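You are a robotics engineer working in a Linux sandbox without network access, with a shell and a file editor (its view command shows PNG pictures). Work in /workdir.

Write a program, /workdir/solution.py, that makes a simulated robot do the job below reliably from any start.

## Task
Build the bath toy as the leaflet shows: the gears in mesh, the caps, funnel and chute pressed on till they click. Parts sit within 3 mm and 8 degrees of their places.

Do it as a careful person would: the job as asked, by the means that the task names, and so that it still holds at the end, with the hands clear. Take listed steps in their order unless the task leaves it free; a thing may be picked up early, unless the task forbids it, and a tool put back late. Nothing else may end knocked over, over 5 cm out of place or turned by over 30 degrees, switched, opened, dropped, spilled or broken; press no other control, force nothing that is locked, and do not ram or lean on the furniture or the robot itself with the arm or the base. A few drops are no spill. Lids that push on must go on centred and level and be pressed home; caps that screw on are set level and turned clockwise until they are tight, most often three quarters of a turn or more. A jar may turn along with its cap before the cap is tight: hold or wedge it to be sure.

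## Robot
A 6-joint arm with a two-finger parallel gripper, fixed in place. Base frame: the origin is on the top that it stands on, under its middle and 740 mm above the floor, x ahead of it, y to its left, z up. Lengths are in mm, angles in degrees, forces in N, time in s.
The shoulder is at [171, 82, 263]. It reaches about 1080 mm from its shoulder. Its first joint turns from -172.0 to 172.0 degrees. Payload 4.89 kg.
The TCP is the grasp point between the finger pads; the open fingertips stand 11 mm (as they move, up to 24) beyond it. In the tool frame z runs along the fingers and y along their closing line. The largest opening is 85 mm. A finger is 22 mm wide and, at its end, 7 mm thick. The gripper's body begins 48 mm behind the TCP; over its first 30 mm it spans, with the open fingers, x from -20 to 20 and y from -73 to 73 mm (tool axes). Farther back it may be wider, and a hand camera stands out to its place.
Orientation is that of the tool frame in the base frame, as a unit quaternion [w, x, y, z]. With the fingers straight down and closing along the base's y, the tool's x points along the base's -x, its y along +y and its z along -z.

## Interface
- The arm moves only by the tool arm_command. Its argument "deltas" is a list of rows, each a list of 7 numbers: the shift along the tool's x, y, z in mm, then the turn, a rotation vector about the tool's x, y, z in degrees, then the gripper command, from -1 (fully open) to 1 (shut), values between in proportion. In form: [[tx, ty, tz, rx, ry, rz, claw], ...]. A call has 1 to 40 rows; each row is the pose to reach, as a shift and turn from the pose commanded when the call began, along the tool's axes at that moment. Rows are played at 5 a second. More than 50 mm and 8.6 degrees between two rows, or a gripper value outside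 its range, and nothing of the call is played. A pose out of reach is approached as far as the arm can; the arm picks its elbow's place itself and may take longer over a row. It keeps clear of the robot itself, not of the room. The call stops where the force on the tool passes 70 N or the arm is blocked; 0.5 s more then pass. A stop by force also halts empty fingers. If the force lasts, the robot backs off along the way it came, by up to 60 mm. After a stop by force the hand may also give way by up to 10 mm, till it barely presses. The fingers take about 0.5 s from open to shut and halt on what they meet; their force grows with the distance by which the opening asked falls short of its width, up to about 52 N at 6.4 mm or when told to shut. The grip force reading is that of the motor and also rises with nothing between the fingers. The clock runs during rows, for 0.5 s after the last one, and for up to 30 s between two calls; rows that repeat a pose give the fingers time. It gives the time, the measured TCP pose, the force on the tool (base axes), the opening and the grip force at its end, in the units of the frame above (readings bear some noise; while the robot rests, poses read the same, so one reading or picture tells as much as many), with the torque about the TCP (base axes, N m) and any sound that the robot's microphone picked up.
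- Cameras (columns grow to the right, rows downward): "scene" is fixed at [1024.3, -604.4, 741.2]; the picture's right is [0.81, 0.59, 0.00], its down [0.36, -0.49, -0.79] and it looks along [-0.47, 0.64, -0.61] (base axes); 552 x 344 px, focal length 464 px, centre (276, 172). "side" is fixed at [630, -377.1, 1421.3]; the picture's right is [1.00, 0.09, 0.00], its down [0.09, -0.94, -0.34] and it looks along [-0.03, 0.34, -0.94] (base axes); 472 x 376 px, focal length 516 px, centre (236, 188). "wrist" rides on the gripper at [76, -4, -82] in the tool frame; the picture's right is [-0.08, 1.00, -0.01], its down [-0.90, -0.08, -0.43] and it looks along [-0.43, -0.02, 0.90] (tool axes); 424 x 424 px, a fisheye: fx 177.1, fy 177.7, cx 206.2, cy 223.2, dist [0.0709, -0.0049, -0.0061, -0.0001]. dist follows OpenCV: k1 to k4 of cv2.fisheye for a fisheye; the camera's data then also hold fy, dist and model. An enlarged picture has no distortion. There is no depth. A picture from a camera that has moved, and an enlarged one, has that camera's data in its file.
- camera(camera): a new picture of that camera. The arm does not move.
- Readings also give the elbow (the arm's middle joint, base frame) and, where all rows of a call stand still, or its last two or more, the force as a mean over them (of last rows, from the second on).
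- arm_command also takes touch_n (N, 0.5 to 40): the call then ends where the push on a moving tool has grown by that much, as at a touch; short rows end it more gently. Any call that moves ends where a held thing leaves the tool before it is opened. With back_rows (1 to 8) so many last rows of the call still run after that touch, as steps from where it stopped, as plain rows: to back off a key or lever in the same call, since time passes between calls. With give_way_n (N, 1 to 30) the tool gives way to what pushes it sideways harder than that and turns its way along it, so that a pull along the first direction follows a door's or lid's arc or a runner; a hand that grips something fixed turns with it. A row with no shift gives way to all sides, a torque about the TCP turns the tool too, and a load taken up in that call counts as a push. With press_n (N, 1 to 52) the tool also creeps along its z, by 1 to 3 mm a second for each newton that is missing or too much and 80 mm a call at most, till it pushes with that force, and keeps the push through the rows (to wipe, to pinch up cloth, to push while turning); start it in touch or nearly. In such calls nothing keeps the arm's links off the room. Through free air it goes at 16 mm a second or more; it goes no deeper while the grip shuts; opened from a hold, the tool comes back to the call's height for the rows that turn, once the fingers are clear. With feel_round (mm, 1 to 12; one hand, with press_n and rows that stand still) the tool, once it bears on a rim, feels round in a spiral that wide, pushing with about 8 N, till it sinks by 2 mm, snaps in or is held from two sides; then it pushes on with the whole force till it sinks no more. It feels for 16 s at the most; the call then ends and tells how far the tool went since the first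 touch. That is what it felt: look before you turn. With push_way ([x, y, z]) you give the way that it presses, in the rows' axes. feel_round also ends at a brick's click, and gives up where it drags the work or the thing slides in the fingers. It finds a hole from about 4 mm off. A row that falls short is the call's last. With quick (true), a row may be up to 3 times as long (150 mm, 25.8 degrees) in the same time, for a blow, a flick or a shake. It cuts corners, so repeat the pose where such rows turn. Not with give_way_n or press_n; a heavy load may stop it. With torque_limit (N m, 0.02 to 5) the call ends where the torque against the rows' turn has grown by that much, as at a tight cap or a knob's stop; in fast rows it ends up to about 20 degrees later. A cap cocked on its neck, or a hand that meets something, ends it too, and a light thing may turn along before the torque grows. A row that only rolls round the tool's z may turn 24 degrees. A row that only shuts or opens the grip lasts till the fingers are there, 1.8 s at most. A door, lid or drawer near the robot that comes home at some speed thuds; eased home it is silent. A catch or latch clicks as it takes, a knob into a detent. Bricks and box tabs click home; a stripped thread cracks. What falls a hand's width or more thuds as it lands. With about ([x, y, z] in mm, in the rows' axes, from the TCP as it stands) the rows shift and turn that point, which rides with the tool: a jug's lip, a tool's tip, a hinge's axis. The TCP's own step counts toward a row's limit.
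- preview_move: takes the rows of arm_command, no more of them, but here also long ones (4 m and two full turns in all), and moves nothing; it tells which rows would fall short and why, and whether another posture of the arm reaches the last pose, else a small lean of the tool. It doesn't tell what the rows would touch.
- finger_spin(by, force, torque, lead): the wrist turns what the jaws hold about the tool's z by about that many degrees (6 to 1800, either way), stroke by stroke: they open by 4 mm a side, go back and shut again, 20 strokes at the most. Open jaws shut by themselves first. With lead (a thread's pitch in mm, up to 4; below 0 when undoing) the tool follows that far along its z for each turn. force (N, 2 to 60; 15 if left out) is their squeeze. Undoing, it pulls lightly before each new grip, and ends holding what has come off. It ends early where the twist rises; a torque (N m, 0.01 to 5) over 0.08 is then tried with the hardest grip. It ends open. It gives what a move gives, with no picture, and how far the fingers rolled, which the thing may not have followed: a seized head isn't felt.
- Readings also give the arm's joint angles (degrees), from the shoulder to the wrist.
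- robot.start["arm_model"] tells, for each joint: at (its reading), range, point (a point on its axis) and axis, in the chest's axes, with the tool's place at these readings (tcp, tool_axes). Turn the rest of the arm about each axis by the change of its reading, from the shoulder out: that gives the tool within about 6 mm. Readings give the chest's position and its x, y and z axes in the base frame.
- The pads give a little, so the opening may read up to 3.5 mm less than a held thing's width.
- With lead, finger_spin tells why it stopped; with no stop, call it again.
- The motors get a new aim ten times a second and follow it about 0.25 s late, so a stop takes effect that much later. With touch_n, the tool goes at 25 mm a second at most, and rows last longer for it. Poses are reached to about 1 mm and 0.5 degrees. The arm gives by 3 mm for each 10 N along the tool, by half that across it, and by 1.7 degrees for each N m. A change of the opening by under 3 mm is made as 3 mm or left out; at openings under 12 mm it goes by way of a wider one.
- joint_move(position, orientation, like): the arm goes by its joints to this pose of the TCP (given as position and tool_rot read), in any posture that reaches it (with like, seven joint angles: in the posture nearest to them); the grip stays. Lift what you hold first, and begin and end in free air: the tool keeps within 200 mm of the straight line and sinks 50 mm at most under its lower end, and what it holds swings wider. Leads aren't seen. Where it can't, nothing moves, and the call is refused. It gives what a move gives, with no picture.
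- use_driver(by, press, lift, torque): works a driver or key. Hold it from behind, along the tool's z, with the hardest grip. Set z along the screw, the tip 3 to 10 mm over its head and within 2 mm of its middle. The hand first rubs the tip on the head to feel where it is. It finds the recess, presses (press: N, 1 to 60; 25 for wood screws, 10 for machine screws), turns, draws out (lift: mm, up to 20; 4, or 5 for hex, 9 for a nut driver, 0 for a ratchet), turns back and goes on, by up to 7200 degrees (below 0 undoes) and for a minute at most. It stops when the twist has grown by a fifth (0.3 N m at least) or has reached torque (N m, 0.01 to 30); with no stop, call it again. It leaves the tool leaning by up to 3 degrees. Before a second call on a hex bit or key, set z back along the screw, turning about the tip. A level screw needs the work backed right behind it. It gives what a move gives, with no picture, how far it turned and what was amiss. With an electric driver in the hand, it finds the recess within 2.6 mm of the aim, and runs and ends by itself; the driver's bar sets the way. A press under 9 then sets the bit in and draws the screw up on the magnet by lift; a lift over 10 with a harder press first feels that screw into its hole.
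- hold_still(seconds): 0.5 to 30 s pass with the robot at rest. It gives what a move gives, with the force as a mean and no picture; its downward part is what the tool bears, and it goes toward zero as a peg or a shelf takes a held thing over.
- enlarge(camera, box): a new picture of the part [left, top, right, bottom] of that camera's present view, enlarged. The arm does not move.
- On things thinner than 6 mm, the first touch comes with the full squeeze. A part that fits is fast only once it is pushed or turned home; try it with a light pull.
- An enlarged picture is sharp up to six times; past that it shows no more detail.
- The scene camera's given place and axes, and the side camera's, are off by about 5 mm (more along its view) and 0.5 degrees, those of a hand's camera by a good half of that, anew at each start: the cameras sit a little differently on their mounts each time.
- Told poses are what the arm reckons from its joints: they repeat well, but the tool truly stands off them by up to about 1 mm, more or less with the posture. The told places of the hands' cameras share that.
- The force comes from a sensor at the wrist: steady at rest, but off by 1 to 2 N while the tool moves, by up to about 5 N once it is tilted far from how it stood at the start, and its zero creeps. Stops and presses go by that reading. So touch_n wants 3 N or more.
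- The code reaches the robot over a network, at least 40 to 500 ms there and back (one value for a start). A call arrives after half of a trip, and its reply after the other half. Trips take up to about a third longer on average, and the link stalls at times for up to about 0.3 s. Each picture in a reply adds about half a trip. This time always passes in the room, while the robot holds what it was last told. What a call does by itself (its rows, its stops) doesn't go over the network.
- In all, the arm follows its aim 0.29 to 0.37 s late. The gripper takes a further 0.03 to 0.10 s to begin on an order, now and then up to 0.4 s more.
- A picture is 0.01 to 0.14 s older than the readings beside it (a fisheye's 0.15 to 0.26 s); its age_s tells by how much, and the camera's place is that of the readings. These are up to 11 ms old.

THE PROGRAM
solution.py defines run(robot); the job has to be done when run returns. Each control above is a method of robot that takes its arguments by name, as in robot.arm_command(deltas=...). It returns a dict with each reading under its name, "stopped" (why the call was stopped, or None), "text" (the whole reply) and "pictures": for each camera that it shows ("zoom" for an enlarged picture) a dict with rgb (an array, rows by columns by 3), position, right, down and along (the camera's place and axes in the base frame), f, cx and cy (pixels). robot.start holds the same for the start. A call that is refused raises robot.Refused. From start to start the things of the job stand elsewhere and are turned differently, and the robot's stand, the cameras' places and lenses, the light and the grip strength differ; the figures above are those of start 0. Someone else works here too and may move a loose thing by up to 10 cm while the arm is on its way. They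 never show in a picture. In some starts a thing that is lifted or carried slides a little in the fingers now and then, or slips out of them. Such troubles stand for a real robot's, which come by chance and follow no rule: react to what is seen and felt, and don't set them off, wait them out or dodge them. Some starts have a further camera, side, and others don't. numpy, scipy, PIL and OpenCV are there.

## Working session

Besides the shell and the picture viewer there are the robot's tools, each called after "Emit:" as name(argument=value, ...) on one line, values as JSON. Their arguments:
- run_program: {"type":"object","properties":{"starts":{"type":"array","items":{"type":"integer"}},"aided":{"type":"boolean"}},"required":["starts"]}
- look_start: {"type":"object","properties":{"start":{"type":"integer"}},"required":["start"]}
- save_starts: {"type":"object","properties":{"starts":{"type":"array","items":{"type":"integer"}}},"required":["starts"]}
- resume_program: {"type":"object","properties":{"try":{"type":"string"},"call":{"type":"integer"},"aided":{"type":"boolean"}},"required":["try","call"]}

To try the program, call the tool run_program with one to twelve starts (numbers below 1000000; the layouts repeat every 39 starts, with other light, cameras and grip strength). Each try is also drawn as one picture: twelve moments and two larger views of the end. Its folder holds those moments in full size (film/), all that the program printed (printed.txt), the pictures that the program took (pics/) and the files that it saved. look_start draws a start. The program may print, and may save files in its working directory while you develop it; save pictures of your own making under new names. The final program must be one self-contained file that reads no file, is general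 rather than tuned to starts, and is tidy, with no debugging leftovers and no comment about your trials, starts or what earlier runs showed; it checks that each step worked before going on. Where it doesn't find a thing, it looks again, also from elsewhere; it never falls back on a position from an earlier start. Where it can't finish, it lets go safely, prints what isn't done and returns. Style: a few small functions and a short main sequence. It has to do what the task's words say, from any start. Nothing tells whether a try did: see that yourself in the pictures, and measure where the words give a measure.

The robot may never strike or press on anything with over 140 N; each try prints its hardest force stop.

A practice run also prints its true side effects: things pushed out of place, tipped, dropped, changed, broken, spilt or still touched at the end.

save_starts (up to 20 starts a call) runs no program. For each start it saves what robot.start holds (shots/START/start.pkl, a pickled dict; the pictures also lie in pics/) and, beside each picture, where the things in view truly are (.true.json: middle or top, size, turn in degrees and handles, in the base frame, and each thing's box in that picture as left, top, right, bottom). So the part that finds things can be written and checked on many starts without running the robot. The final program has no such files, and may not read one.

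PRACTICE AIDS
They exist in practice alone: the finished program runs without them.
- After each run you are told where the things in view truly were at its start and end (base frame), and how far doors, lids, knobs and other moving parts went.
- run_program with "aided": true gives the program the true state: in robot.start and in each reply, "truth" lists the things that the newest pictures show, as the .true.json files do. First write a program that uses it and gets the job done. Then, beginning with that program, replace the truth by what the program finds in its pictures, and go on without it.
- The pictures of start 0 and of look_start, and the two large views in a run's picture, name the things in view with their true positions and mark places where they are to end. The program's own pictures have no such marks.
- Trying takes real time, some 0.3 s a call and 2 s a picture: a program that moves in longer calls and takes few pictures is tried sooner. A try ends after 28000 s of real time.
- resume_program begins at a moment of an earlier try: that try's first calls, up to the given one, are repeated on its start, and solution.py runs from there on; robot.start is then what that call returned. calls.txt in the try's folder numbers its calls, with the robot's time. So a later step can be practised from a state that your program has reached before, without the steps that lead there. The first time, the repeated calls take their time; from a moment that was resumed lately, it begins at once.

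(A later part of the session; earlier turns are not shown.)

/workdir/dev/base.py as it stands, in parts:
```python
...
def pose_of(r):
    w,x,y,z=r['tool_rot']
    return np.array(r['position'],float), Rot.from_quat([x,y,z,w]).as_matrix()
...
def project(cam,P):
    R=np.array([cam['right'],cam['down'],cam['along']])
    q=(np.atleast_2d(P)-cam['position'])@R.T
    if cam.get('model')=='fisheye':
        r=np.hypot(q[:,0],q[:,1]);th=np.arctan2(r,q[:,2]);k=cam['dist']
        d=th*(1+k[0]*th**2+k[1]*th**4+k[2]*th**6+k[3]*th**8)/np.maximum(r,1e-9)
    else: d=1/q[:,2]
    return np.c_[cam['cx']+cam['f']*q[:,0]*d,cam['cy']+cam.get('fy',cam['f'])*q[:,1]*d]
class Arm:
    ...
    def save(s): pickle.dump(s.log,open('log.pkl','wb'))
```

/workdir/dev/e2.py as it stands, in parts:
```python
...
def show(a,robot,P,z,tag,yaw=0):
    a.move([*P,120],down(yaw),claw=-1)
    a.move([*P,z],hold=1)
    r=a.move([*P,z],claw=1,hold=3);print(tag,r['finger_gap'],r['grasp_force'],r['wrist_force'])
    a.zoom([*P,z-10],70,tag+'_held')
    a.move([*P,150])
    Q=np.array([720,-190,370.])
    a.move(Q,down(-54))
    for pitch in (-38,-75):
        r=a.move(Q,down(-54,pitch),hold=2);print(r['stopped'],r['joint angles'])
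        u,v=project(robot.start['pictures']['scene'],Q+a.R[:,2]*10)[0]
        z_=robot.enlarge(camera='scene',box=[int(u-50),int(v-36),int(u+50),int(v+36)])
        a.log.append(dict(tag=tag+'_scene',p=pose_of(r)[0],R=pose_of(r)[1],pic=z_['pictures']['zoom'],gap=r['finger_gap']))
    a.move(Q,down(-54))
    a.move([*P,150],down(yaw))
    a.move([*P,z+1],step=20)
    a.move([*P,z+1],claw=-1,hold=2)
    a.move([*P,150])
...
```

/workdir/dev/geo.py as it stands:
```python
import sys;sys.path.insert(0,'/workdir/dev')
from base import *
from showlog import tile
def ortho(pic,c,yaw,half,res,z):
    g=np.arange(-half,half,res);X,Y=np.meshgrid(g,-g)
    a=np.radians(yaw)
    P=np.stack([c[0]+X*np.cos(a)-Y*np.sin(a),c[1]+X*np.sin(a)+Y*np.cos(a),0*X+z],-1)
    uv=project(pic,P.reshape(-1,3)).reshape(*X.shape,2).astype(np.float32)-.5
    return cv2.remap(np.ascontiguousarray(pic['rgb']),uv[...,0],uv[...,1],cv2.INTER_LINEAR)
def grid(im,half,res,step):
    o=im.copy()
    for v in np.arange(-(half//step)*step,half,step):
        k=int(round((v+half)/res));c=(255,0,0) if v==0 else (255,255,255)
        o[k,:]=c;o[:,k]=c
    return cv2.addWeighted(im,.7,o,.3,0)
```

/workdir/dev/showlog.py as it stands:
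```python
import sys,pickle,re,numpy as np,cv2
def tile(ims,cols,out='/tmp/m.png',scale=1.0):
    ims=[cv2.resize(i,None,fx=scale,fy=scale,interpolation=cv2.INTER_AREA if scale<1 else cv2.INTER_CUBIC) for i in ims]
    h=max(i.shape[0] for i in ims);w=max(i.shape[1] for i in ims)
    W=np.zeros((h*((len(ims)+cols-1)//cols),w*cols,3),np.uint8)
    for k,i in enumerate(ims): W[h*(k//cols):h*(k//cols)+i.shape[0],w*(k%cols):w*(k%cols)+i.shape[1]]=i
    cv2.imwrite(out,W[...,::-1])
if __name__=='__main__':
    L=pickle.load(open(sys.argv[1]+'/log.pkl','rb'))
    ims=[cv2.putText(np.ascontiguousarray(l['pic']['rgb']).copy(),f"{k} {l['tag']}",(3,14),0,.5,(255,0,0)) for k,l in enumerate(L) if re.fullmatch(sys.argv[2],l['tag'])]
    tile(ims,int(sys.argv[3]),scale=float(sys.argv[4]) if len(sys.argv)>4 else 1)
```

View /tmp/m.png

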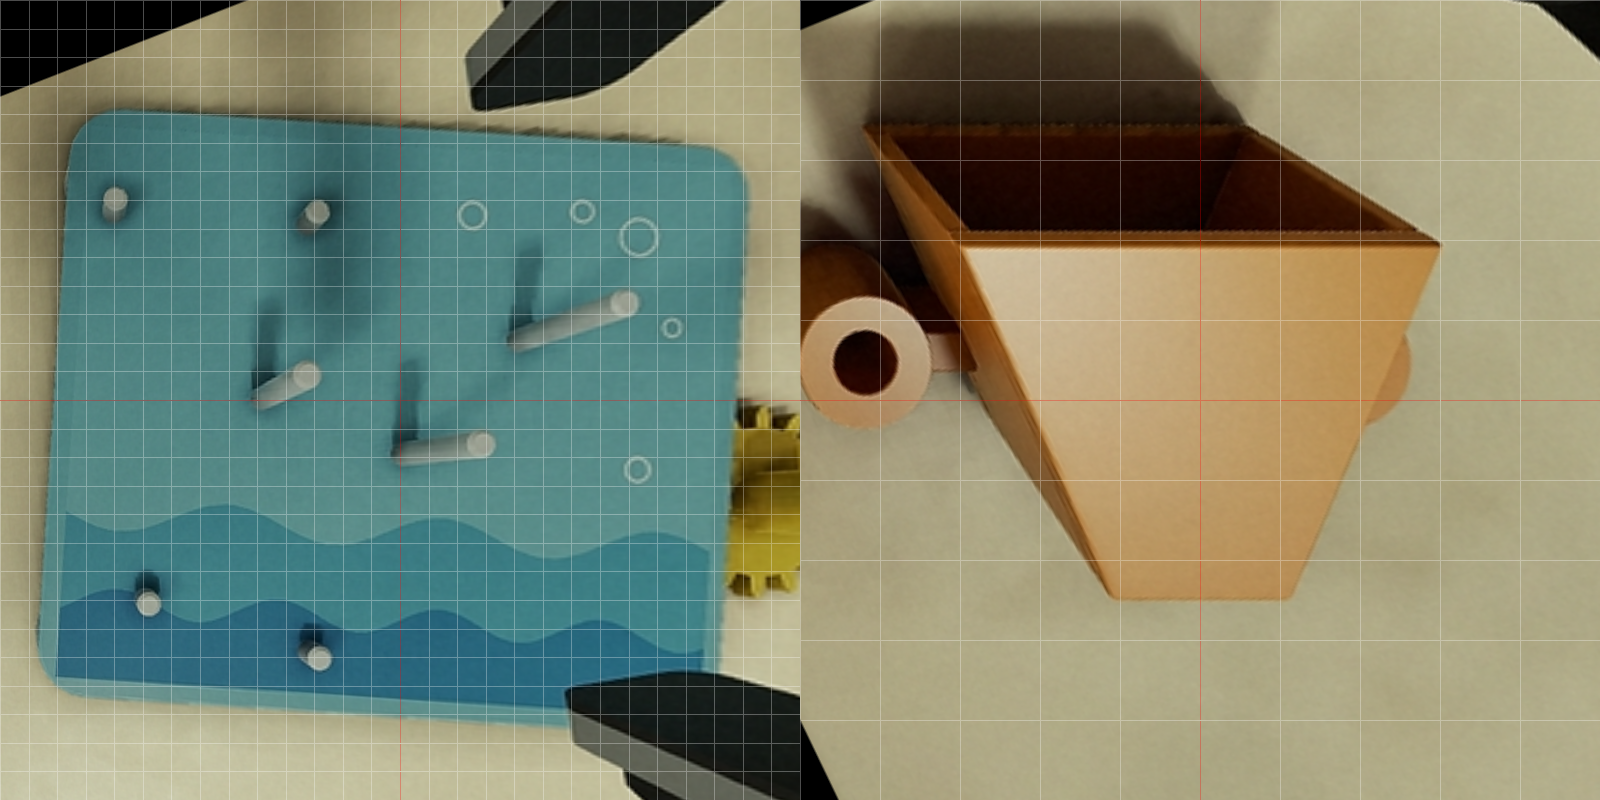

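```bash
cd /workdir; cat > dev/gfit.py <<'E'
import sys;sys.path.insert(0,'/workdir/dev')
from geo import *
from scipy.optimize import least_squares
from scipy.ndimage import map_coordinates, gaussian_filter1d
def T(x=0,y=0,z=0,yaw=0,rx=0,ry=0):
    M=np.eye(4);M[:3,:3]=Rot.from_euler('ZXY',[yaw,rx,ry],degrees=True).as_matrix();M[:3,3]=x,y,z;return M
def ap(M,P): return P@M[:3,:3].T+M[:3,3]
def prism(poly,z0,z1): return np.array([[x,y,z] for z in (z0,z1) for x,y in poly],float)
def lathe(prof,c=(0,0),n=32):
    a=np.arange(n)*2*np.pi/n
    return np.concatenate([np.c_[c[0]+r*np.cos(a),c[1]+r*np.sin(a),0*a+z] for r,z in prof])
def box(x0,x1,y0,y1,z0,z1): return prism([(x0,y0),(x1,y0),(x1,y1),(x0,y1)],z0,z1)
class View:
    def __init__(s,pic):
        s.rgb=np.ascontiguousarray(pic['rgb']);s.M=np.eye(4);s.M[:3]=np.c_[pic['right'],pic['down'],pic['along'],pic['position']]
        s.f=pic['f'];s.c=np.array([pic['cx'],pic['cy']])-.5
        g=cv2.GaussianBlur(s.rgb.astype(np.float32),(0,0),.8)+8
        s.ch=g/g.sum(-1,keepdims=True)
    def pr(s,P,E=np.eye(4)):
        q=ap(np.linalg.inv(s.M@E),P);return q[:,:2]/q[:,2:]*s.f+s.c
def outline(uvs,step=5):
    out=[];o=0
    hulls=[cv2.convexHull(u.astype(np.float32),returnPoints=False)[:,0] for u in uvs]
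    eq=[]
    for k,(u,h) in enumerate(zip(uvs,hulls)):
        h2=np.roll(h,-1);d=u[h2]-u[h];l=np.linalg.norm(d,axis=1);n=np.c_[d[:,1],-d[:,0]]/l[:,None]
        eq.append((n,(n*u[h]).sum(1)))
        cum=np.r_[0,np.cumsum(l)];s=np.arange(step/2,cum[-1],step);e=np.searchsorted(cum,s)-1;t=(s-cum[e])/l[e]
        out.append(np.c_[0*t+k,o+h[e],o+h2[e],t,u[h[e]]+t[:,None]*d[e],n[e]]);o+=len(u)
    out=np.concatenate(out);ok=np.ones(len(out),bool)
    for n,c in eq: ok&=((out[:,4:6]+2*out[:,6:8])@n.T-c).max(1)>0
    out=out[ok]
    return out[:,1].astype(int),out[:,2].astype(int),out[:,3:4],out[:,4:6],out[:,6:8]
def measure(v,uv,n,reach):
    s=np.arange(-reach-2,reach+2.1,.5);P=uv[:,None]+s[None,:,None]*n[:,None]
    H,W=v.rgb.shape[:2];ok=((P>1)&(P<[W-2,H-2])).all((1,2))
    pr=cv2.remap(v.ch,P[...,0].astype(np.float32),P[...,1].astype(np.float32),cv2.INTER_CUBIC)
    br=cv2.remap(v.rgb,P[...,0].astype(np.float32),P[...,1].astype(np.float32),cv2.INTER_CUBIC).max(-1).min(1)
    if ok.sum()<3: return uv,ok&False
    c=np.median(pr[ok,0],0)
    d=np.linalg.norm(pr-c,axis=-1);g=gaussian_filter1d(d,1.5,axis=1,order=1)
    k=g[:,3:-3].argmax(1)+3;r=np.arange(len(k));a,b,cc=g[r,k-1],g[r,k],g[r,k+1]
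    off=s[k]+.5*np.clip(.5*(a-cc)/(a-2*b+cc-1e-12),-1,1)
    return uv+off[:,None]*n,ok&(b>.35*np.median(b[ok]))&(br>35)
def gfit(model,par,free,views,reaches=(14,10,6,4,3,3),E=None,verbose=True):
    par=dict(par)
    def cam(p): return T(*[p[k] for k in ('ex','ey','ez','e1','e2','e3')]) if E is None else E
    for reach in reaches:
        obs=[]
        for vi,v in enumerate(views):
            for gi,g in enumerate(model(par)):
                i,j,t,uv,n=outline([v.pr(s,cam(par)) for s in g])
                if len(i)==0: continue
                m,ok=measure(v,uv,n,reach)
                if ok.any(): obs.append((vi,gi,i[ok],j[ok],t[ok],m[ok],n[ok]))
        def res(x):
            p={**par,**dict(zip(free,x))};G=[np.concatenate(g) for g in model(p)];C=cam(p)
            return np.concatenate([((views[vi].pr(G[gi][i]*(1-t)+G[gi][j]*t,C)-m)*n).sum(1) for vi,gi,i,j,t,m,n in obs]+[.3*(x-x0)])
        x0=np.array([par[k] for k in free],float)
        s=least_squares(res,x0,loss='cauchy',f_scale=max(.5,reach/5),max_nfev=12)
        par.update(zip(free,s.x))
    if verbose: print('n',len(s.fun),'med',np.median(abs(s.fun)).round(3),'in',(abs(s.fun)<1).mean().round(2),{k:round(float(par[k]),2) for k in free})
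    ims=[]
    for vi,v in enumerate(views):
        im=v.rgb.copy()
        for g in model(par):
            for u in outline([v.pr(s,cam(par)) for s in g],3)[3]: cv2.circle(im,tuple(np.round(u).astype(int).tolist()),0,(255,255,255))
        ims.append(im)
    return par,ims,cam(par)
E
cat > /tmp/v.py <<'E'
import sys;sys.path.insert(0,'dev')
from gfit import *
L=pickle.load(open('runs/005_start0/log.pkl','rb'))
A=T(590,125,0,-9);B=A@T(-2.5,-7.5,17,-3.5)
par=dict(x=B[0,3],y=B[1,3],z=17,yaw=-12.5,ex=0,ey=0,ez=0,e1=0,e2=0,e3=0,w=120,h=105,cr=16,th=6,H=44,hh=11,r=4,r2=4,c=1.2)
for k,p in enumerate([(-48.3,1),(1,-19.3),(41.3,20.7),(-100,66),(-31.5,62.3),(-89,-69),(-31,-87)]):
    q=ap(np.linalg.inv(B)@A,np.array([*p,0.]));par[f'x{k}'],par[f'y{k}']=q[:2]*1.01
def model(p):
    M=T(p['x'],p['y'],p['z'],p['yaw'])
    pl=np.concatenate([lathe([(p['cr'],-p['th']),(p['cr'],0)],(a*(p['w']-p['cr']),b*(p['h']-p['cr']))) for a in(-1,1) for b in(-1,1)])
    pegs=[]
    for k in range(7):
        h,r=(p['H'],p['r']) if k<3 else (p['hh'],p['r2'])
        pegs.append(ap(M,lathe([(r,0),(r,h-p['c']),(r-p['c'],h)],(p[f'x{k}'],p[f'y{k}']))))
    return [[ap(M,pl)],pegs]
V=[View(l['pic']) for l in L[:56]]
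fr=[k for k in par if k not in('c',)]
par,ims,E=gfit(model,par,[k for k in fr if k[0]!='e' and k[0]!='r'],V[::8],(6,4,3))
par,ims,E=gfit(model,par,fr,V,(12,8,4,3))
pickle.dump((par,E),open('dev/cal0.pkl','wb'))
tile([ims[k] for k in (0,2,4,26,35,40,42,50)],4)
E
time python3 /tmp/v.py
```

```text
n 1743 med 0.559 in 0.66 {'x': 589.53, 'y': 119.31, 'z': 14.29, 'yaw': -12.65, 'w': 122.46, 'h': 105.21, 'cr': 19.85, 'th': 6.5, 'H': 45.72, 'hh': 12.71, 'x0': -48.13, 'y0': 4.47, 'x1': 3.4, 'y1': -12.63, 'x2': 43.09, 'y2': 30.66, 'x3': -104.97, 'y3': 67.74, 'x4': -35.74, 'y4': 67.82, 'x5': -84.77, 'y5': -69.12, 'x6': -25.47, 'y6': -84.9}
n 8431 med 0.297 in 0.88 {'x': 595.61, 'y': 121.79, 'z': 12.58, 'yaw': -12.82, 'ex': 0.23, 'ey': 0.96, 'ez': -63.19, 'e1': 0.12, 'e2': -0.17, 'e3': -0.03, 'w': 154.76, 'h': 133.96, 'cr': 23.38, 'th': 6.52, 'H': 57.34, 'hh': 14.93, 'r': 5.25, 'r2': 5.2, 'x0': -60.86, 'y0': 6.67, 'x1': 4.14, 'y1': -14.44, 'x2': 53.22, 'y2': 40.11, 'x3': -133.27, 'y3': 86.76, 'x4': -45.37, 'y4': 86.8, 'x5': -107.61, 'y5': -87.74, 'x6': -32.24, 'y6': -106.48}
real	0m5.332s
user	0m8.157s
sys	0m0.267s
```

```bash
cd /workdir; sed -i "s/w=120,/w=119.75,/; s/if k not in('c',)/if k not in('c','w')/" /tmp/v.py; python3 /tmp/v.py | tail -1; cp /tmp/v.py dev/fit_board0.py
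cat > /tmp/v.py <<'E'
import sys;sys.path.insert(0,'dev')
from gfit import *
L=pickle.load(open('runs/005_start0/log.pkl','rb'))+pickle.load(open('runs/004_start0/log.pkl','rb'))
_,E=pickle.load(open('dev/cal0.pkl','rb'))
VV=lambda t:[View(l['pic']) for l in L if l['tag']==t]
def place(p,S): M=T(p['x'],p['y'],p['z'],p['yaw']);return [[ap(M,s) for s in S]]
def gear(p):
    tooth=prism([(p['rr']-1,-p['w0']),(p['rp'],-p['w1']),(p['rt'],-p['w2']),(p['rt'],p['w2']),(p['rp'],p['w1']),(p['rr']-1,p['w0'])],0,p['th'])
    return place(p,[lathe([(p['rr'],0),(p['rr'],p['th'])]),lathe([(p['rh'],0),(p['rh'],33),(p['rh']-1,34)])]+[ap(T(yaw=k*360/p['n']),tooth) for k in range(p['n'])])
out=[]
for tag,x,y,yaw,n in(('sg',434,-98,122,12),('lg',724,70,147,16)):
    par=dict(x=x,y=y,z=0,yaw=yaw,n=n,rr=2*n-5,rp=2*n,rt=2*n+3.4,w0=2.6,w1=2.4,w2=1,th=8,rh=11)
    par,ims,_=gfit(gear,par,['x','y','z','yaw'],VV(tag),(10,6),E,False)
    par,ims,_=gfit(gear,par,[k for k in par if k not in('n','rp')],VV(tag),(6,4,3),E);out+=ims[1:2]
def cap(p): return place(p,[lathe([(p['r'],0),(p['r'],p['h1']),(p['r2'],p['h2']),(p['r3'],16)])])
par=dict(x=867,y=170,z=0,yaw=0,r=12,h1=13,r2=11,h2=15,r3=9)
par,ims,_=gfit(cap,par,['x','y','z','r','r2','r3','h1'],VV('hc'),(8,6,4,3),E);out+=ims[1:2]
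def funnel(p):
    return place(p,[prism([(-p['a'],22),(p['a'],22),(p['b'],-22),(-p['b'],-22)],0,p['H']),box(-34,34,p['ey']-p['bw'],p['ey']+p['bw'],0,p['bh'])]+[lathe([(p['r'],0),(p['r'],p['eh'])],(s*p['ex'],p['ey'])) for s in(-1,1)])
par=dict(x=339,y=229,z=0,yaw=-44,a=30,b=11,H=30,ey=-6,ex=34,r=9.5,eh=12,bw=3,bh=10)
par,ims,_=gfit(funnel,par,list(par),VV('tf'),(10,6,4,3),E);out+=ims[1:2]
def wheel(p):
    return place(p,[lathe([(p['r'],p['z0']),(p['r'],p['z1'])],n=48),lathe([(11,0),(11,33),(10,34)])]+[ap(T(yaw=45*k),box(0,p['pr'],-p['pw'],p['pw'],p['z1'],p['ph'])) for k in range(8)])
for yaw in (166,166+22.5):
  par=dict(x=960,y=80,z=0,yaw=yaw,r=38,z0=10,z1=13,pr=37,pw=1.5,ph=23)
  par,ims,_=gfit(wheel,par,[k for k in par if k!='z'],VV('pw'),(10,6,4,3),E);out+=ims[3:4]
tile(out+[grid(ortho(L[77]['pic'],[186,48],-107-15,60,.283,28),60,.283,10)],3)
E
time python3 /tmp/v.py
```

```text
n 8408 med 0.377 in 0.86 {'x': 589.86, 'y': 119.1, 'z': 16.72, 'yaw': -12.92, 'ex': 1.66, 'ey': 0.39, 'ez': 2.84, 'e1': 0.2, 'e2': -0.19, 'e3': -0.07, 'h': 103.7, 'cr': 17.97, 'th': 5.27, 'H': 44.57, 'hh': 11.72, 'r': 4.05, 'r2': 4.01, 'x0': -47.12, 'y0': 5.1, 'x1': 3.23, 'y1': -11.29, 'x2': 41.17, 'y2': 31.04, 'x3': -103.26, 'y3': 67.15, 'x4': -35.16, 'y4': 67.18, 'x5': -83.31, 'y5': -67.96, 'x6': -24.98, 'y6': -82.5}
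n 1168 med 0.594 in 0.68 {'x': 433.8, 'y': -97.53, 'z': -0.61, 'yaw': 122.1, 'rr': 19.42, 'rt': 27.13, 'w0': 2.72, 'w1': 2.29, 'w2': 0.78, 'th': 7.56, 'rh': 10.69}
n 685 med 0.562 in 0.67 {'x': 723.53, 'y': 69.65, 'z': -0.42, 'yaw': 146.4, 'rr': 27.67, 'rt': 35.23, 'w0': 2.91, 'w1': 2.39, 'w2': 0.84, 'th': 7.48, 'rh': 10.74}
n 352 med 0.311 in 0.86 {'x': 866.68, 'y': 169.93, 'z': -1.29, 'r': 12.12, 'r2': 10.34, 'r3': 9.0, 'h1': 12.05}
n 977 med 0.685 in 0.62 {'x': 338.8, 'y': 229.29, 'z': -1.35, 'yaw': -44.37, 'a': 29.64, 'b': 10.88, 'H': 30.01, 'ey': -5.71, 'ex': 33.84, 'r': 9.53, 'eh': 12.23, 'bw': 2.47, 'bh': 11.23}
n 923 med 0.478 in 0.77 {'x': 960.41, 'y': 79.73, 'yaw': 165.86, 'r': 37.73, 'z0': 8.8, 'z1': 12.32, 'pr': 37.29, 'pw': 1.08, 'ph': 21.79}
n 675 med 0.55 in 0.71 {'x': 960.38, 'y': 79.75, 'yaw': 189.1, 'r': 37.7, 'z0': 8.78, 'z1': 12.44, 'pr': 35.88, 'pw': 0.12, 'ph': 23.83}
real	0m1.845s
user	0m2.632s
sys	0m0.048s
```

View /tmp/m.png

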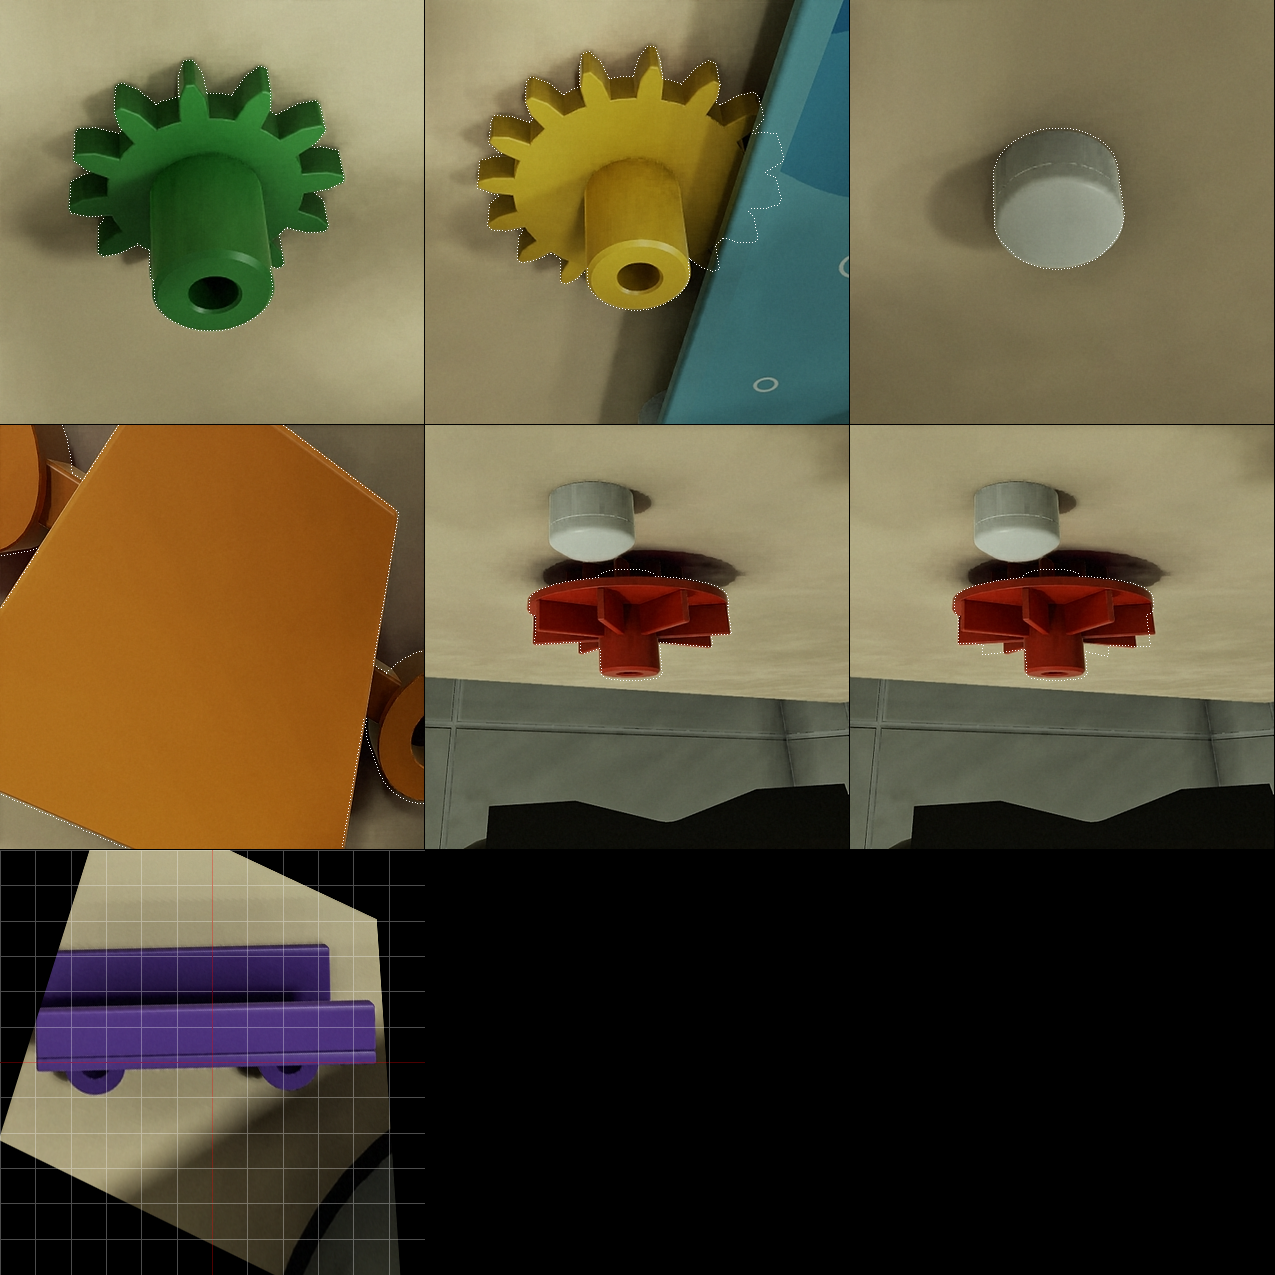

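```bash
cd /workdir; cat > dev/layout.py <<'E'
import sys,json,glob;sys.path.insert(0,'dev')
from gfit import *
def back(v,uv,z):
    d=np.c_[(uv-v.c)/v.f,np.ones(len(uv))]@v.M[:3,:3].T
    return v.M[:3,3]+d*((z-v.M[2,3])/d[:,2:])
PEG=np.array([(-47.1,5.1),(3.2,-11.3),(41.2,31),(-103.2,67.1),(-35.2,67.1),(-83.3,-68),(-25,-82.5)])
def model(p):
    M=T(p['x'],p['y'],p['z'],p['yaw']);s=p['s']
    pl=np.concatenate([lathe([(18,11),(18,17)],(a*101.75,b*85.7)) for a in(-1,1) for b in(-1,1)])
    return [[ap(M,pl*s)]]
R={};ims=[]
for s in range(39):
    d=pickle.load(open(f'shots/{s}/start.pkl','rb'))
    TT={}
    for f in glob.glob(f'shots/{s}/pics/*.true.json'):
        for t in json.load(open(f))['things']: TT[(t['name'],tuple(t['centre']))]=t
    TT=list(TT.values());z=TT[0]['foot_top_z'][0]
    N={t['name']:t for t in TT}
    sc=(N['water chute']['size'][0]+N['toy funnel']['size'][0]+N['paddle wheel']['size'][0])/(98.7+87+76)
    v=View(d['pictures']['scene']);hsv=cv2.cvtColor(v.rgb,cv2.COLOR_RGB2HSV)
    m=((hsv[...,0]>70)&(hsv[...,0]<118)&(hsv[...,1]>50)&(hsv[...,2]>70)).astype(np.uint8)
    m=cv2.morphologyEx(m,cv2.MORPH_OPEN,np.ones((3,3)))
    best=[]
    for c in cv2.findContours(m,0,1)[0]:
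        if len(c)<30: continue
        P=back(v,c[:,0],z+15)[:,:2].astype(np.float32);(x,y),(w,h),a=cv2.minAreaRect(P)
        if w<h:w,h,a=h,w,a+90
        best.append((abs(w-240)+abs(h-208),x,y,a))
    best.sort();_,x,y,a=best[0]
    par,_,_=gfit(model,dict(x=x,y=y,z=z,yaw=a,s=sc),['x','y','yaw'],[v,View(d['pictures']['side'])],(3,2),np.eye(4),False)
    B=T(par['x'],par['y'],z,par['yaw'])
    u=v.pr(ap(B,np.array([[0,85,17],[0,-85,17]])*sc)).round().astype(int)
    if v.rgb[u[0,1],u[0,0],0]<v.rgb[u[1,1],u[1,0],0]: B=B@T(yaw=180)
    yaw=np.degrees(np.arctan2(B[1,0],B[0,0]));I=np.linalg.inv(B)
    R[s]=dict(B=B,sc=sc,things=TT)
    l=N.get('leaflet')
    print(s,round(sc,2),B[:2,3].round(),round(yaw),'rob',ap(I,np.array([60,0,0.]))[:2].round(),l and ((ap(I,np.array(l['centre']))[:2]).round().tolist(),round((l['yaw']-yaw+180)%360-180)),'r',[int(f(np.hypot(t['centre'][0]-60,t['centre'][1]) for t in TT if t['name']!='leaflet')) for f in(min,max)])
    o=ortho(d['pictures']['side'],B[:2,3],yaw,800,4,z)[50:330]
    ims.append(cv2.putText(grid(ortho(d['pictures']['side'],B[:2,3],yaw,800,4,z),800,4,200)[50:330].copy(),str(s),(3,14),0,.5,(255,0,0)))
pickle.dump(R,open('dev/layouts.pkl','wb'))
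P=np.array([ap(np.linalg.inv(r['B']),np.array(t['centre'])) for r in R.values() for t in r['things'] if t['name']!='leaflet'])
print(P.min(0),P.max(0))
tile([ims[k] for k in (0,1,2,3,6,7,8,10,13,15,19,20,24,27,28,32)],4)
E
python3 dev/layout.py
```

```text
0 1.0 [583. 123.] -13 rob [-483. -235.] None r [134, 903]
1 0.96 [ 576. -149.] -170 rob [ 481. -239.] None r [295, 919]
2 0.93 [ 464. -386.] 165 rob [ 490. -269.] None r [318, 850]
3 0.94 [ 540. -149.] -4 rob [-489.  119.] ([-73.0, 322.0], 3) r [298, 802]
4 0.94 [ 511. -311.] 168 rob [ 504. -215.] ([127.0, 280.0], 4) r [379, 851]
5 0.99 [ 582. -159.] -171 rob [ 491. -238.] None r [383, 771]
6 0.96 [ 487. -301.] 168 rob [ 482. -203.] None r [338, 952]
7 0.97 [ 454. -361.] 165 rob [ 474. -248.] None r [336, 803]
8 1.08 [ 438. -306.] 168 rob [ 434. -219.] None r [175, 908]
9 1.05 [ 425. -354.] 169 rob [ 423. -281.] None r [264, 859]
10 0.97 [ 490. -271.] 173 rob [ 460. -217.] ([71.0, 346.0], 1) r [288, 734]
11 1.07 [ 493. -317.] -59 rob [-494. -208.] None r [183, 866]
12 0.93 [ 498. -304.] -58 rob [-489. -213.] ([92.0, 334.0], 4) r [332, 849]
13 1.02 [587. -67.] -165 rob [ 493. -198.] ([82.0, 325.0], 3) r [311, 916]
14 1.04 [ 580. -127.] -169 rob [ 485. -226.] ([118.0, 320.0], 6) r [322, 869]
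15 0.99 [ 82. 568.] 96 rob [-563.   81.] ([-51.0, 343.0], -6) r [170, 942]
16 0.95 [532. 135.] -148 rob [ 473. -132.] None r [285, 864]
17 0.97 [ 563. -224.] -48 rob [-504. -223.] None r [278, 827]
18 0.93 [ 530. -239.] 178 rob [ 477. -224.] None r [345, 931]
19 1.02 [335. 485.] -96 rob [ 509. -227.] ([-85.0, 289.0], -16) r [373, 855]
20 1.02 [ 315. -426.] 147 rob [ 447. -217.] ([1.0, 275.0], -5) r [288, 813]
21 0.96 [ 588. -178.] -170 rob [ 490. -266.] None r [370, 889]
22 0.97 [ 481. -246.] -179 rob [ 417. -252.] ([99.0, 295.0], 2) r [284, 846]
23 1.02 [ 499. -395.] 167 rob [ 516. -288.] ([-3.0, 333.0], -10) r [481, 957]
24 0.93 [ 271. -533.] 93 rob [544. 181.] ([64.0, 324.0], 2) r [414, 903]
25 1.01 [ 540. -134.] 180 rob [ 480. -132.] None r [291, 852]
26 0.94 [622. -77.] -33 rob [-515. -238.] ([-4.0, 354.0], 1) r [329, 970]
27 1.08 [ 422. -294.] -7 rob [-397.  245.] ([-16.0, 343.0], 2) r [254, 751]
28 1.07 [ 480. -254.] 180 rob [ 420. -253.] ([50.0, 319.0], 0) r [138, 844]
29 0.97 [ 351. -453.] 148 rob [ 487. -230.] ([-27.0, 276.0], 4) r [288, 760]
30 1.01 [ 578. -196.] 3 rob [-507.  223.] ([60.0, 350.0], -9) r [362, 905]
31 0.98 [ 476. -230.] 174 rob [ 439. -182.] None r [229, 807]
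32 1.04 [ 330. -460.] 97 rob [488. 214.] ([-28.0, 338.0], 8) r [315, 938]
33 0.92 [ 355. -505.] -82 rob [-539. -226.] ([59.0, 344.0], 1) r [274, 939]
34 1.05 [ 516. -319.] -12 rob [-513.  216.] ([-52.0, 285.0], -10) r [207, 888]
35 1.02 [105. 591.] 103 rob [-566.  176.] None r [378, 881]
36 1.07 [ 411. -323.] 171 rob [ 396. -266.] ([-28.0, 227.0], -4) r [292, 844]
37 0.94 [ 327. -489.] 149 rob [ 482. -280.] ([62.0, 348.0], 2) r [370, 833]
38 1.07 [ 527. -297.] 170 rob [ 512. -208.] ([48.0, 324.0], 1) r [324, 870]
[-442.64307883 -268.70655372    7.        ] [387.53490508 219.19375771  19.        ]
```

View /tmp/m.png

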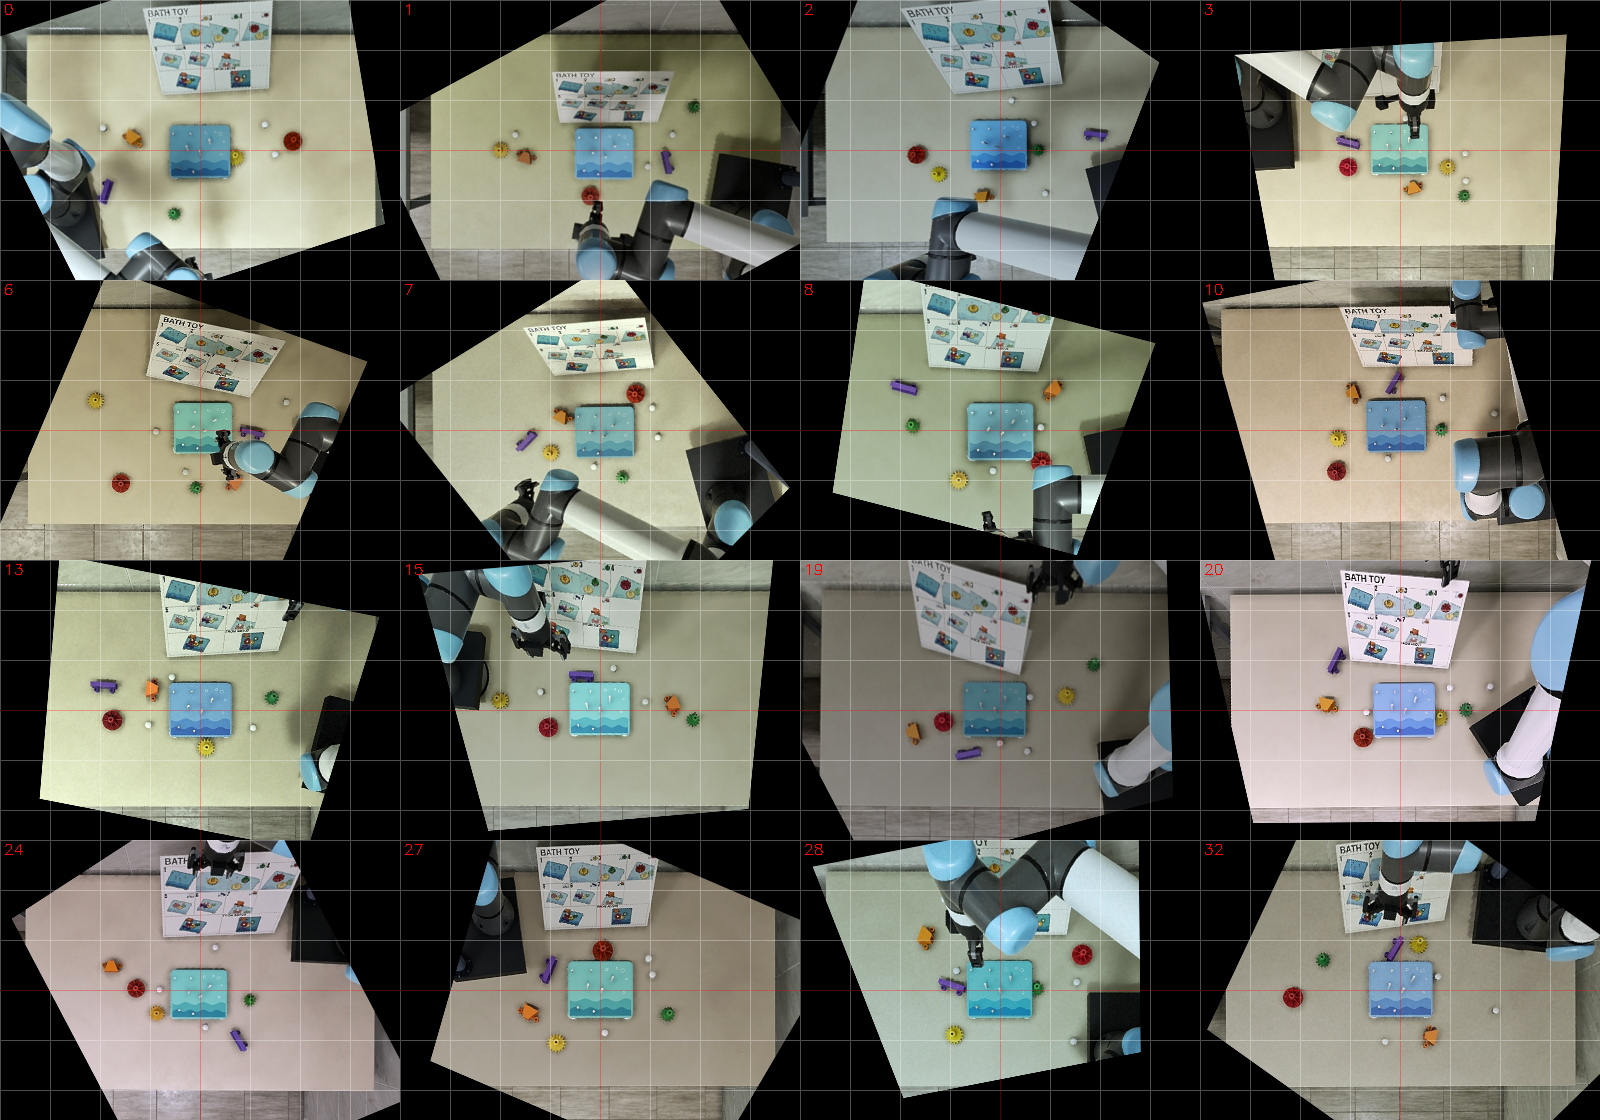

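```bash
cd /workdir; cat > /tmp/v.py <<'E'
import sys;sys.path.insert(0,'dev')
from gfit import *
R=pickle.load(open('dev/layouts.pkl','rb'))
D={s:pickle.load(open(f'shots/{s}/start.pkl','rb')) for s in range(39)}
print(set(str(D[s]['arm_model']['point'][0])+str(D[s]['chest position'])+str(D[s]['pictures']['wrist'].get('model')) for s in D))
print(np.ptp([pose_of(D[s])[1].T@(D[s]['pictures']['wrist']['position']-D[s]['position']) for s in D],0),np.mean([pose_of(D[s])[1].T@(D[s]['pictures']['wrist']['position']-D[s]['position']) for s in D],0),np.ptp([pose_of(D[s])[1].T@D[s]['pictures']['wrist']['along'] for s in D],0))
def tri(obs):
    A=0;b=0
    for s,u,v in obs:
        V=View(D[s]['pictures']['scene']);d=V.M[:3,:3]@np.r_[(np.array([u,v])-V.c)/V.f,1];d/=np.linalg.norm(d);P=np.eye(3)-np.outer(d,d);A=A+P;b=b+P@V.M[:3,3]
    return np.linalg.solve(A,b).round()
print('front -y top',tri([(9,367,85),(10,259,75),(4,298,84),(22,415,128),(1,376,101)]))
print('front +y top',tri([(9,513,98),(10,384,83),(4,414,94),(1,488,136)]))
print('front -y bot',tri([(9,367,99),(10,259,88),(4,298,94)]))
print('back -y top',tri([(11,40,182),(26,26,139),(10,262,45)]))
print('pole',tri([(9,384,52),(10,277,48),(4,326,56),(11,54,170),(26,42,130)]))
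ims=[]
for s in (0,3,13,26,30,32,33,38,12,15,20,23,27):
    l=[t for t in R[s]['things'] if t['name']=='leaflet']
    l=l[0] if l else dict(centre=[720,440,134],yaw=-9)
    sc=R[s]['sc'];M=T(*l['centre'],l['yaw'])
    X,Y=np.meshgrid(np.arange(-230,230,1.),np.arange(180,-180,-1.))
    P=ap(M@T(rx=55),np.stack([X,Y,0*X+1],-1).reshape(-1,3)*sc)
    for c in('scene','side'):
        pic=D[s]['pictures'][c];uv=project(pic,P).reshape(*X.shape,2).astype(np.float32)-.5
        ims.append(cv2.remap(np.ascontiguousarray(pic['rgb']),uv[...,0],uv[...,1],1))
med=np.median(ims,0).astype(np.uint8);np.save('dev/leaf.npy',med)
tile([med,ims[0],ims[8]],3)
E
python3 /tmp/v.py
```

```text
{'[60.0, 0.0, 0.0][0.2, -0.0, 263.0]fisheye', '[60.0, 0.0, 0.0][-0.0, 0.0, 263.1]fisheye', '[60.0, 0.0, 0.0][0.1, 0.1, 263.1]fisheye', '[60.0, 0.0, 0.0][0.0, 0.1, 263.1]fisheye', '[60.0, 0.0, 0.0][0.0, -0.0, 262.8]fisheye', '[60.0, 0.0, 0.0][-0.0, 0.0, 263.0]fisheye', '[60.0, 0.0, 0.0][0.1, -0.1, 263.1]fisheye', '[60.0, 0.0, 0.0][-0.1, 0.2, 263.1]fisheye', '[60.0, 0.0, 0.0][-0.0, -0.0, 263.2]fisheye', '[60.0, 0.0, 0.0][-1.9, 0.3, 263.1]fisheye', '[60.0, 0.0, 0.0][0.1, 0.2, 262.9]fisheye', '[60.0, 0.0, 0.0][0.3, 0.7, 263.2]fisheye', '[60.0, 0.0, 0.0][-1.3, 0.4, 263.3]fisheye', '[60.0, 0.0, 0.0][-1.0, 0.2, 263.0]fisheye', '[60.0, 0.0, 0.0][0.0, -0.0, 263.1]fisheye', '[60.0, 0.0, 0.0][0.0, 0.0, 263.1]fisheye', '[60.0, 0.0, 0.0][-1.0, -0.1, 262.9]fisheye', '[60.0, 0.0, 0.0][-0.2, -0.0, 263.1]fisheye', '[60.0, 0.0, 0.0][-1.2, 0.1, 263.0]fisheye', '[60.0, 0.0, 0.0][-0.0, 0.2, 263.1]fisheye', '[60.0, 0.0, 0.0][-0.1, 0.0, 262.8]fisheye', '[60.0, 0.0, 0.0][0.2, 0.0, 263.1]fisheye', '[60.0, 0.0, 0.0][-1.1, 0.0, 262.9]fisheye', '[60.0, 0.0, 0.0][-1.1, 0.2, 263.1]fisheye', '[60.0, 0.0, 0.0][-0.0, -0.1, 262.9]fisheye',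 '[60.0, 0.0, 0.0][-1.4, 0.3, 263.1]fisheye', '[60.0, 0.0, 0.0][-1.5, -0.4, 263.1]fisheye', '[60.0, 0.0, 0.0][-1.8, 0.5, 263.1]fisheye', '[60.0, 0.0, 0.0][-1.9, -0.1, 263.1]fisheye', '[60.0, 0.0, 0.0][-0.2, -0.0, 262.9]fisheye', '[60.0, 0.0, 0.0][-0.7, 0.4, 263.1]fisheye', '[60.0, 0.0, 0.0][-0.1, 0.2, 263.0]fisheye', '[60.0, 0.0, 0.0][-0.1, -0.0, 263.1]fisheye', '[60.0, 0.0, 0.0][0.0, -0.1, 262.8]fisheye', '[60.0, 0.0, 0.0][-2.3, 0.6, 263.1]fisheye'}
[12.34452828 11.46258944  7.        ] [ 81.55053878  -0.38941893 -82.61758139] [0.15431871 0.12380671 0.0732    ]
front -y top [ 189. -202.  131.]
front +y top [170. 126. 132.]
front -y bot [ 209. -202.  107.]
back -y top [-133. -202.  101.]
pole [-100. -162.   97.]
```

View /tmp/m.png

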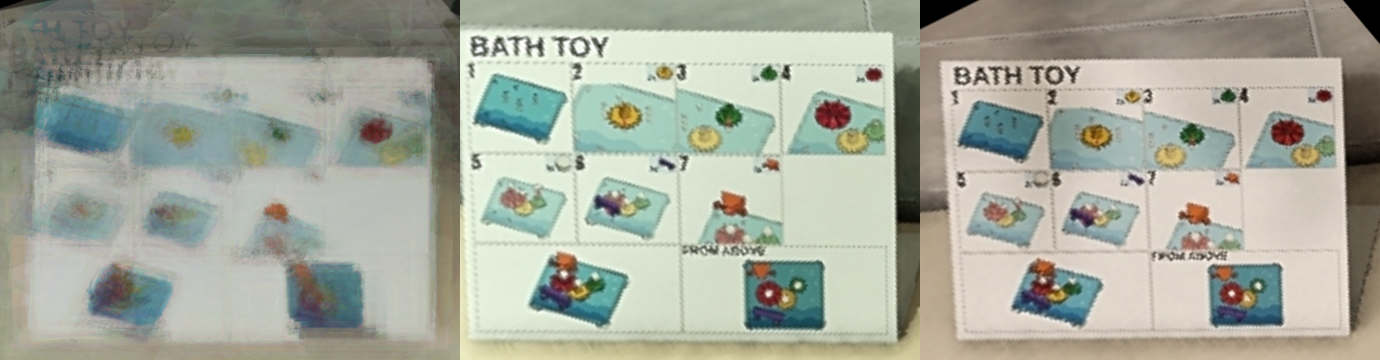

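```bash
cd /workdir; cat > /tmp/v.py <<'E'
import sys;sys.path.insert(0,'dev')
from gfit import *
R=pickle.load(open('dev/layouts.pkl','rb'))
D={s:pickle.load(open(f'shots/{s}/start.pkl','rb')) for s in range(39)}
ims=[]
for s in R:
    l=[t for t in R[s]['things'] if t['name']=='leaflet']
    if not l: continue
    l=l[0];sc=l['size'][0]/420;M=T(*l['centre'],l['yaw'])
    X,Y=np.meshgrid(np.arange(-250,250,1.),np.arange(250,-250,-1.))
    P=ap(M@T(rx=55),np.stack([X,Y,0*X+2],-1).reshape(-1,3)*sc)
    for c in('scene','side'):
        pic=D[s]['pictures'][c];uv=project(pic,P).reshape(*X.shape,2).astype(np.float32)-.5
        ims.append(cv2.remap(np.ascontiguousarray(pic['rgb']),uv[...,0],uv[...,1],1))
med=np.median(ims,0).astype(np.uint8);np.save('dev/leaf.npy',med)
g=lambda im:(255*(im/255)**.55).astype(np.uint8)
tile([grid(med,250,1,50)]+[grid(g(ortho(D[s]['pictures']['scene'],[0,0],0,250,1,z)),250,1,50) for s,z in((10,100),(12,100),(28,100),(27,100),(18,-8))],3)
E
python3 /tmp/v.py
```

```text
(no output)
```

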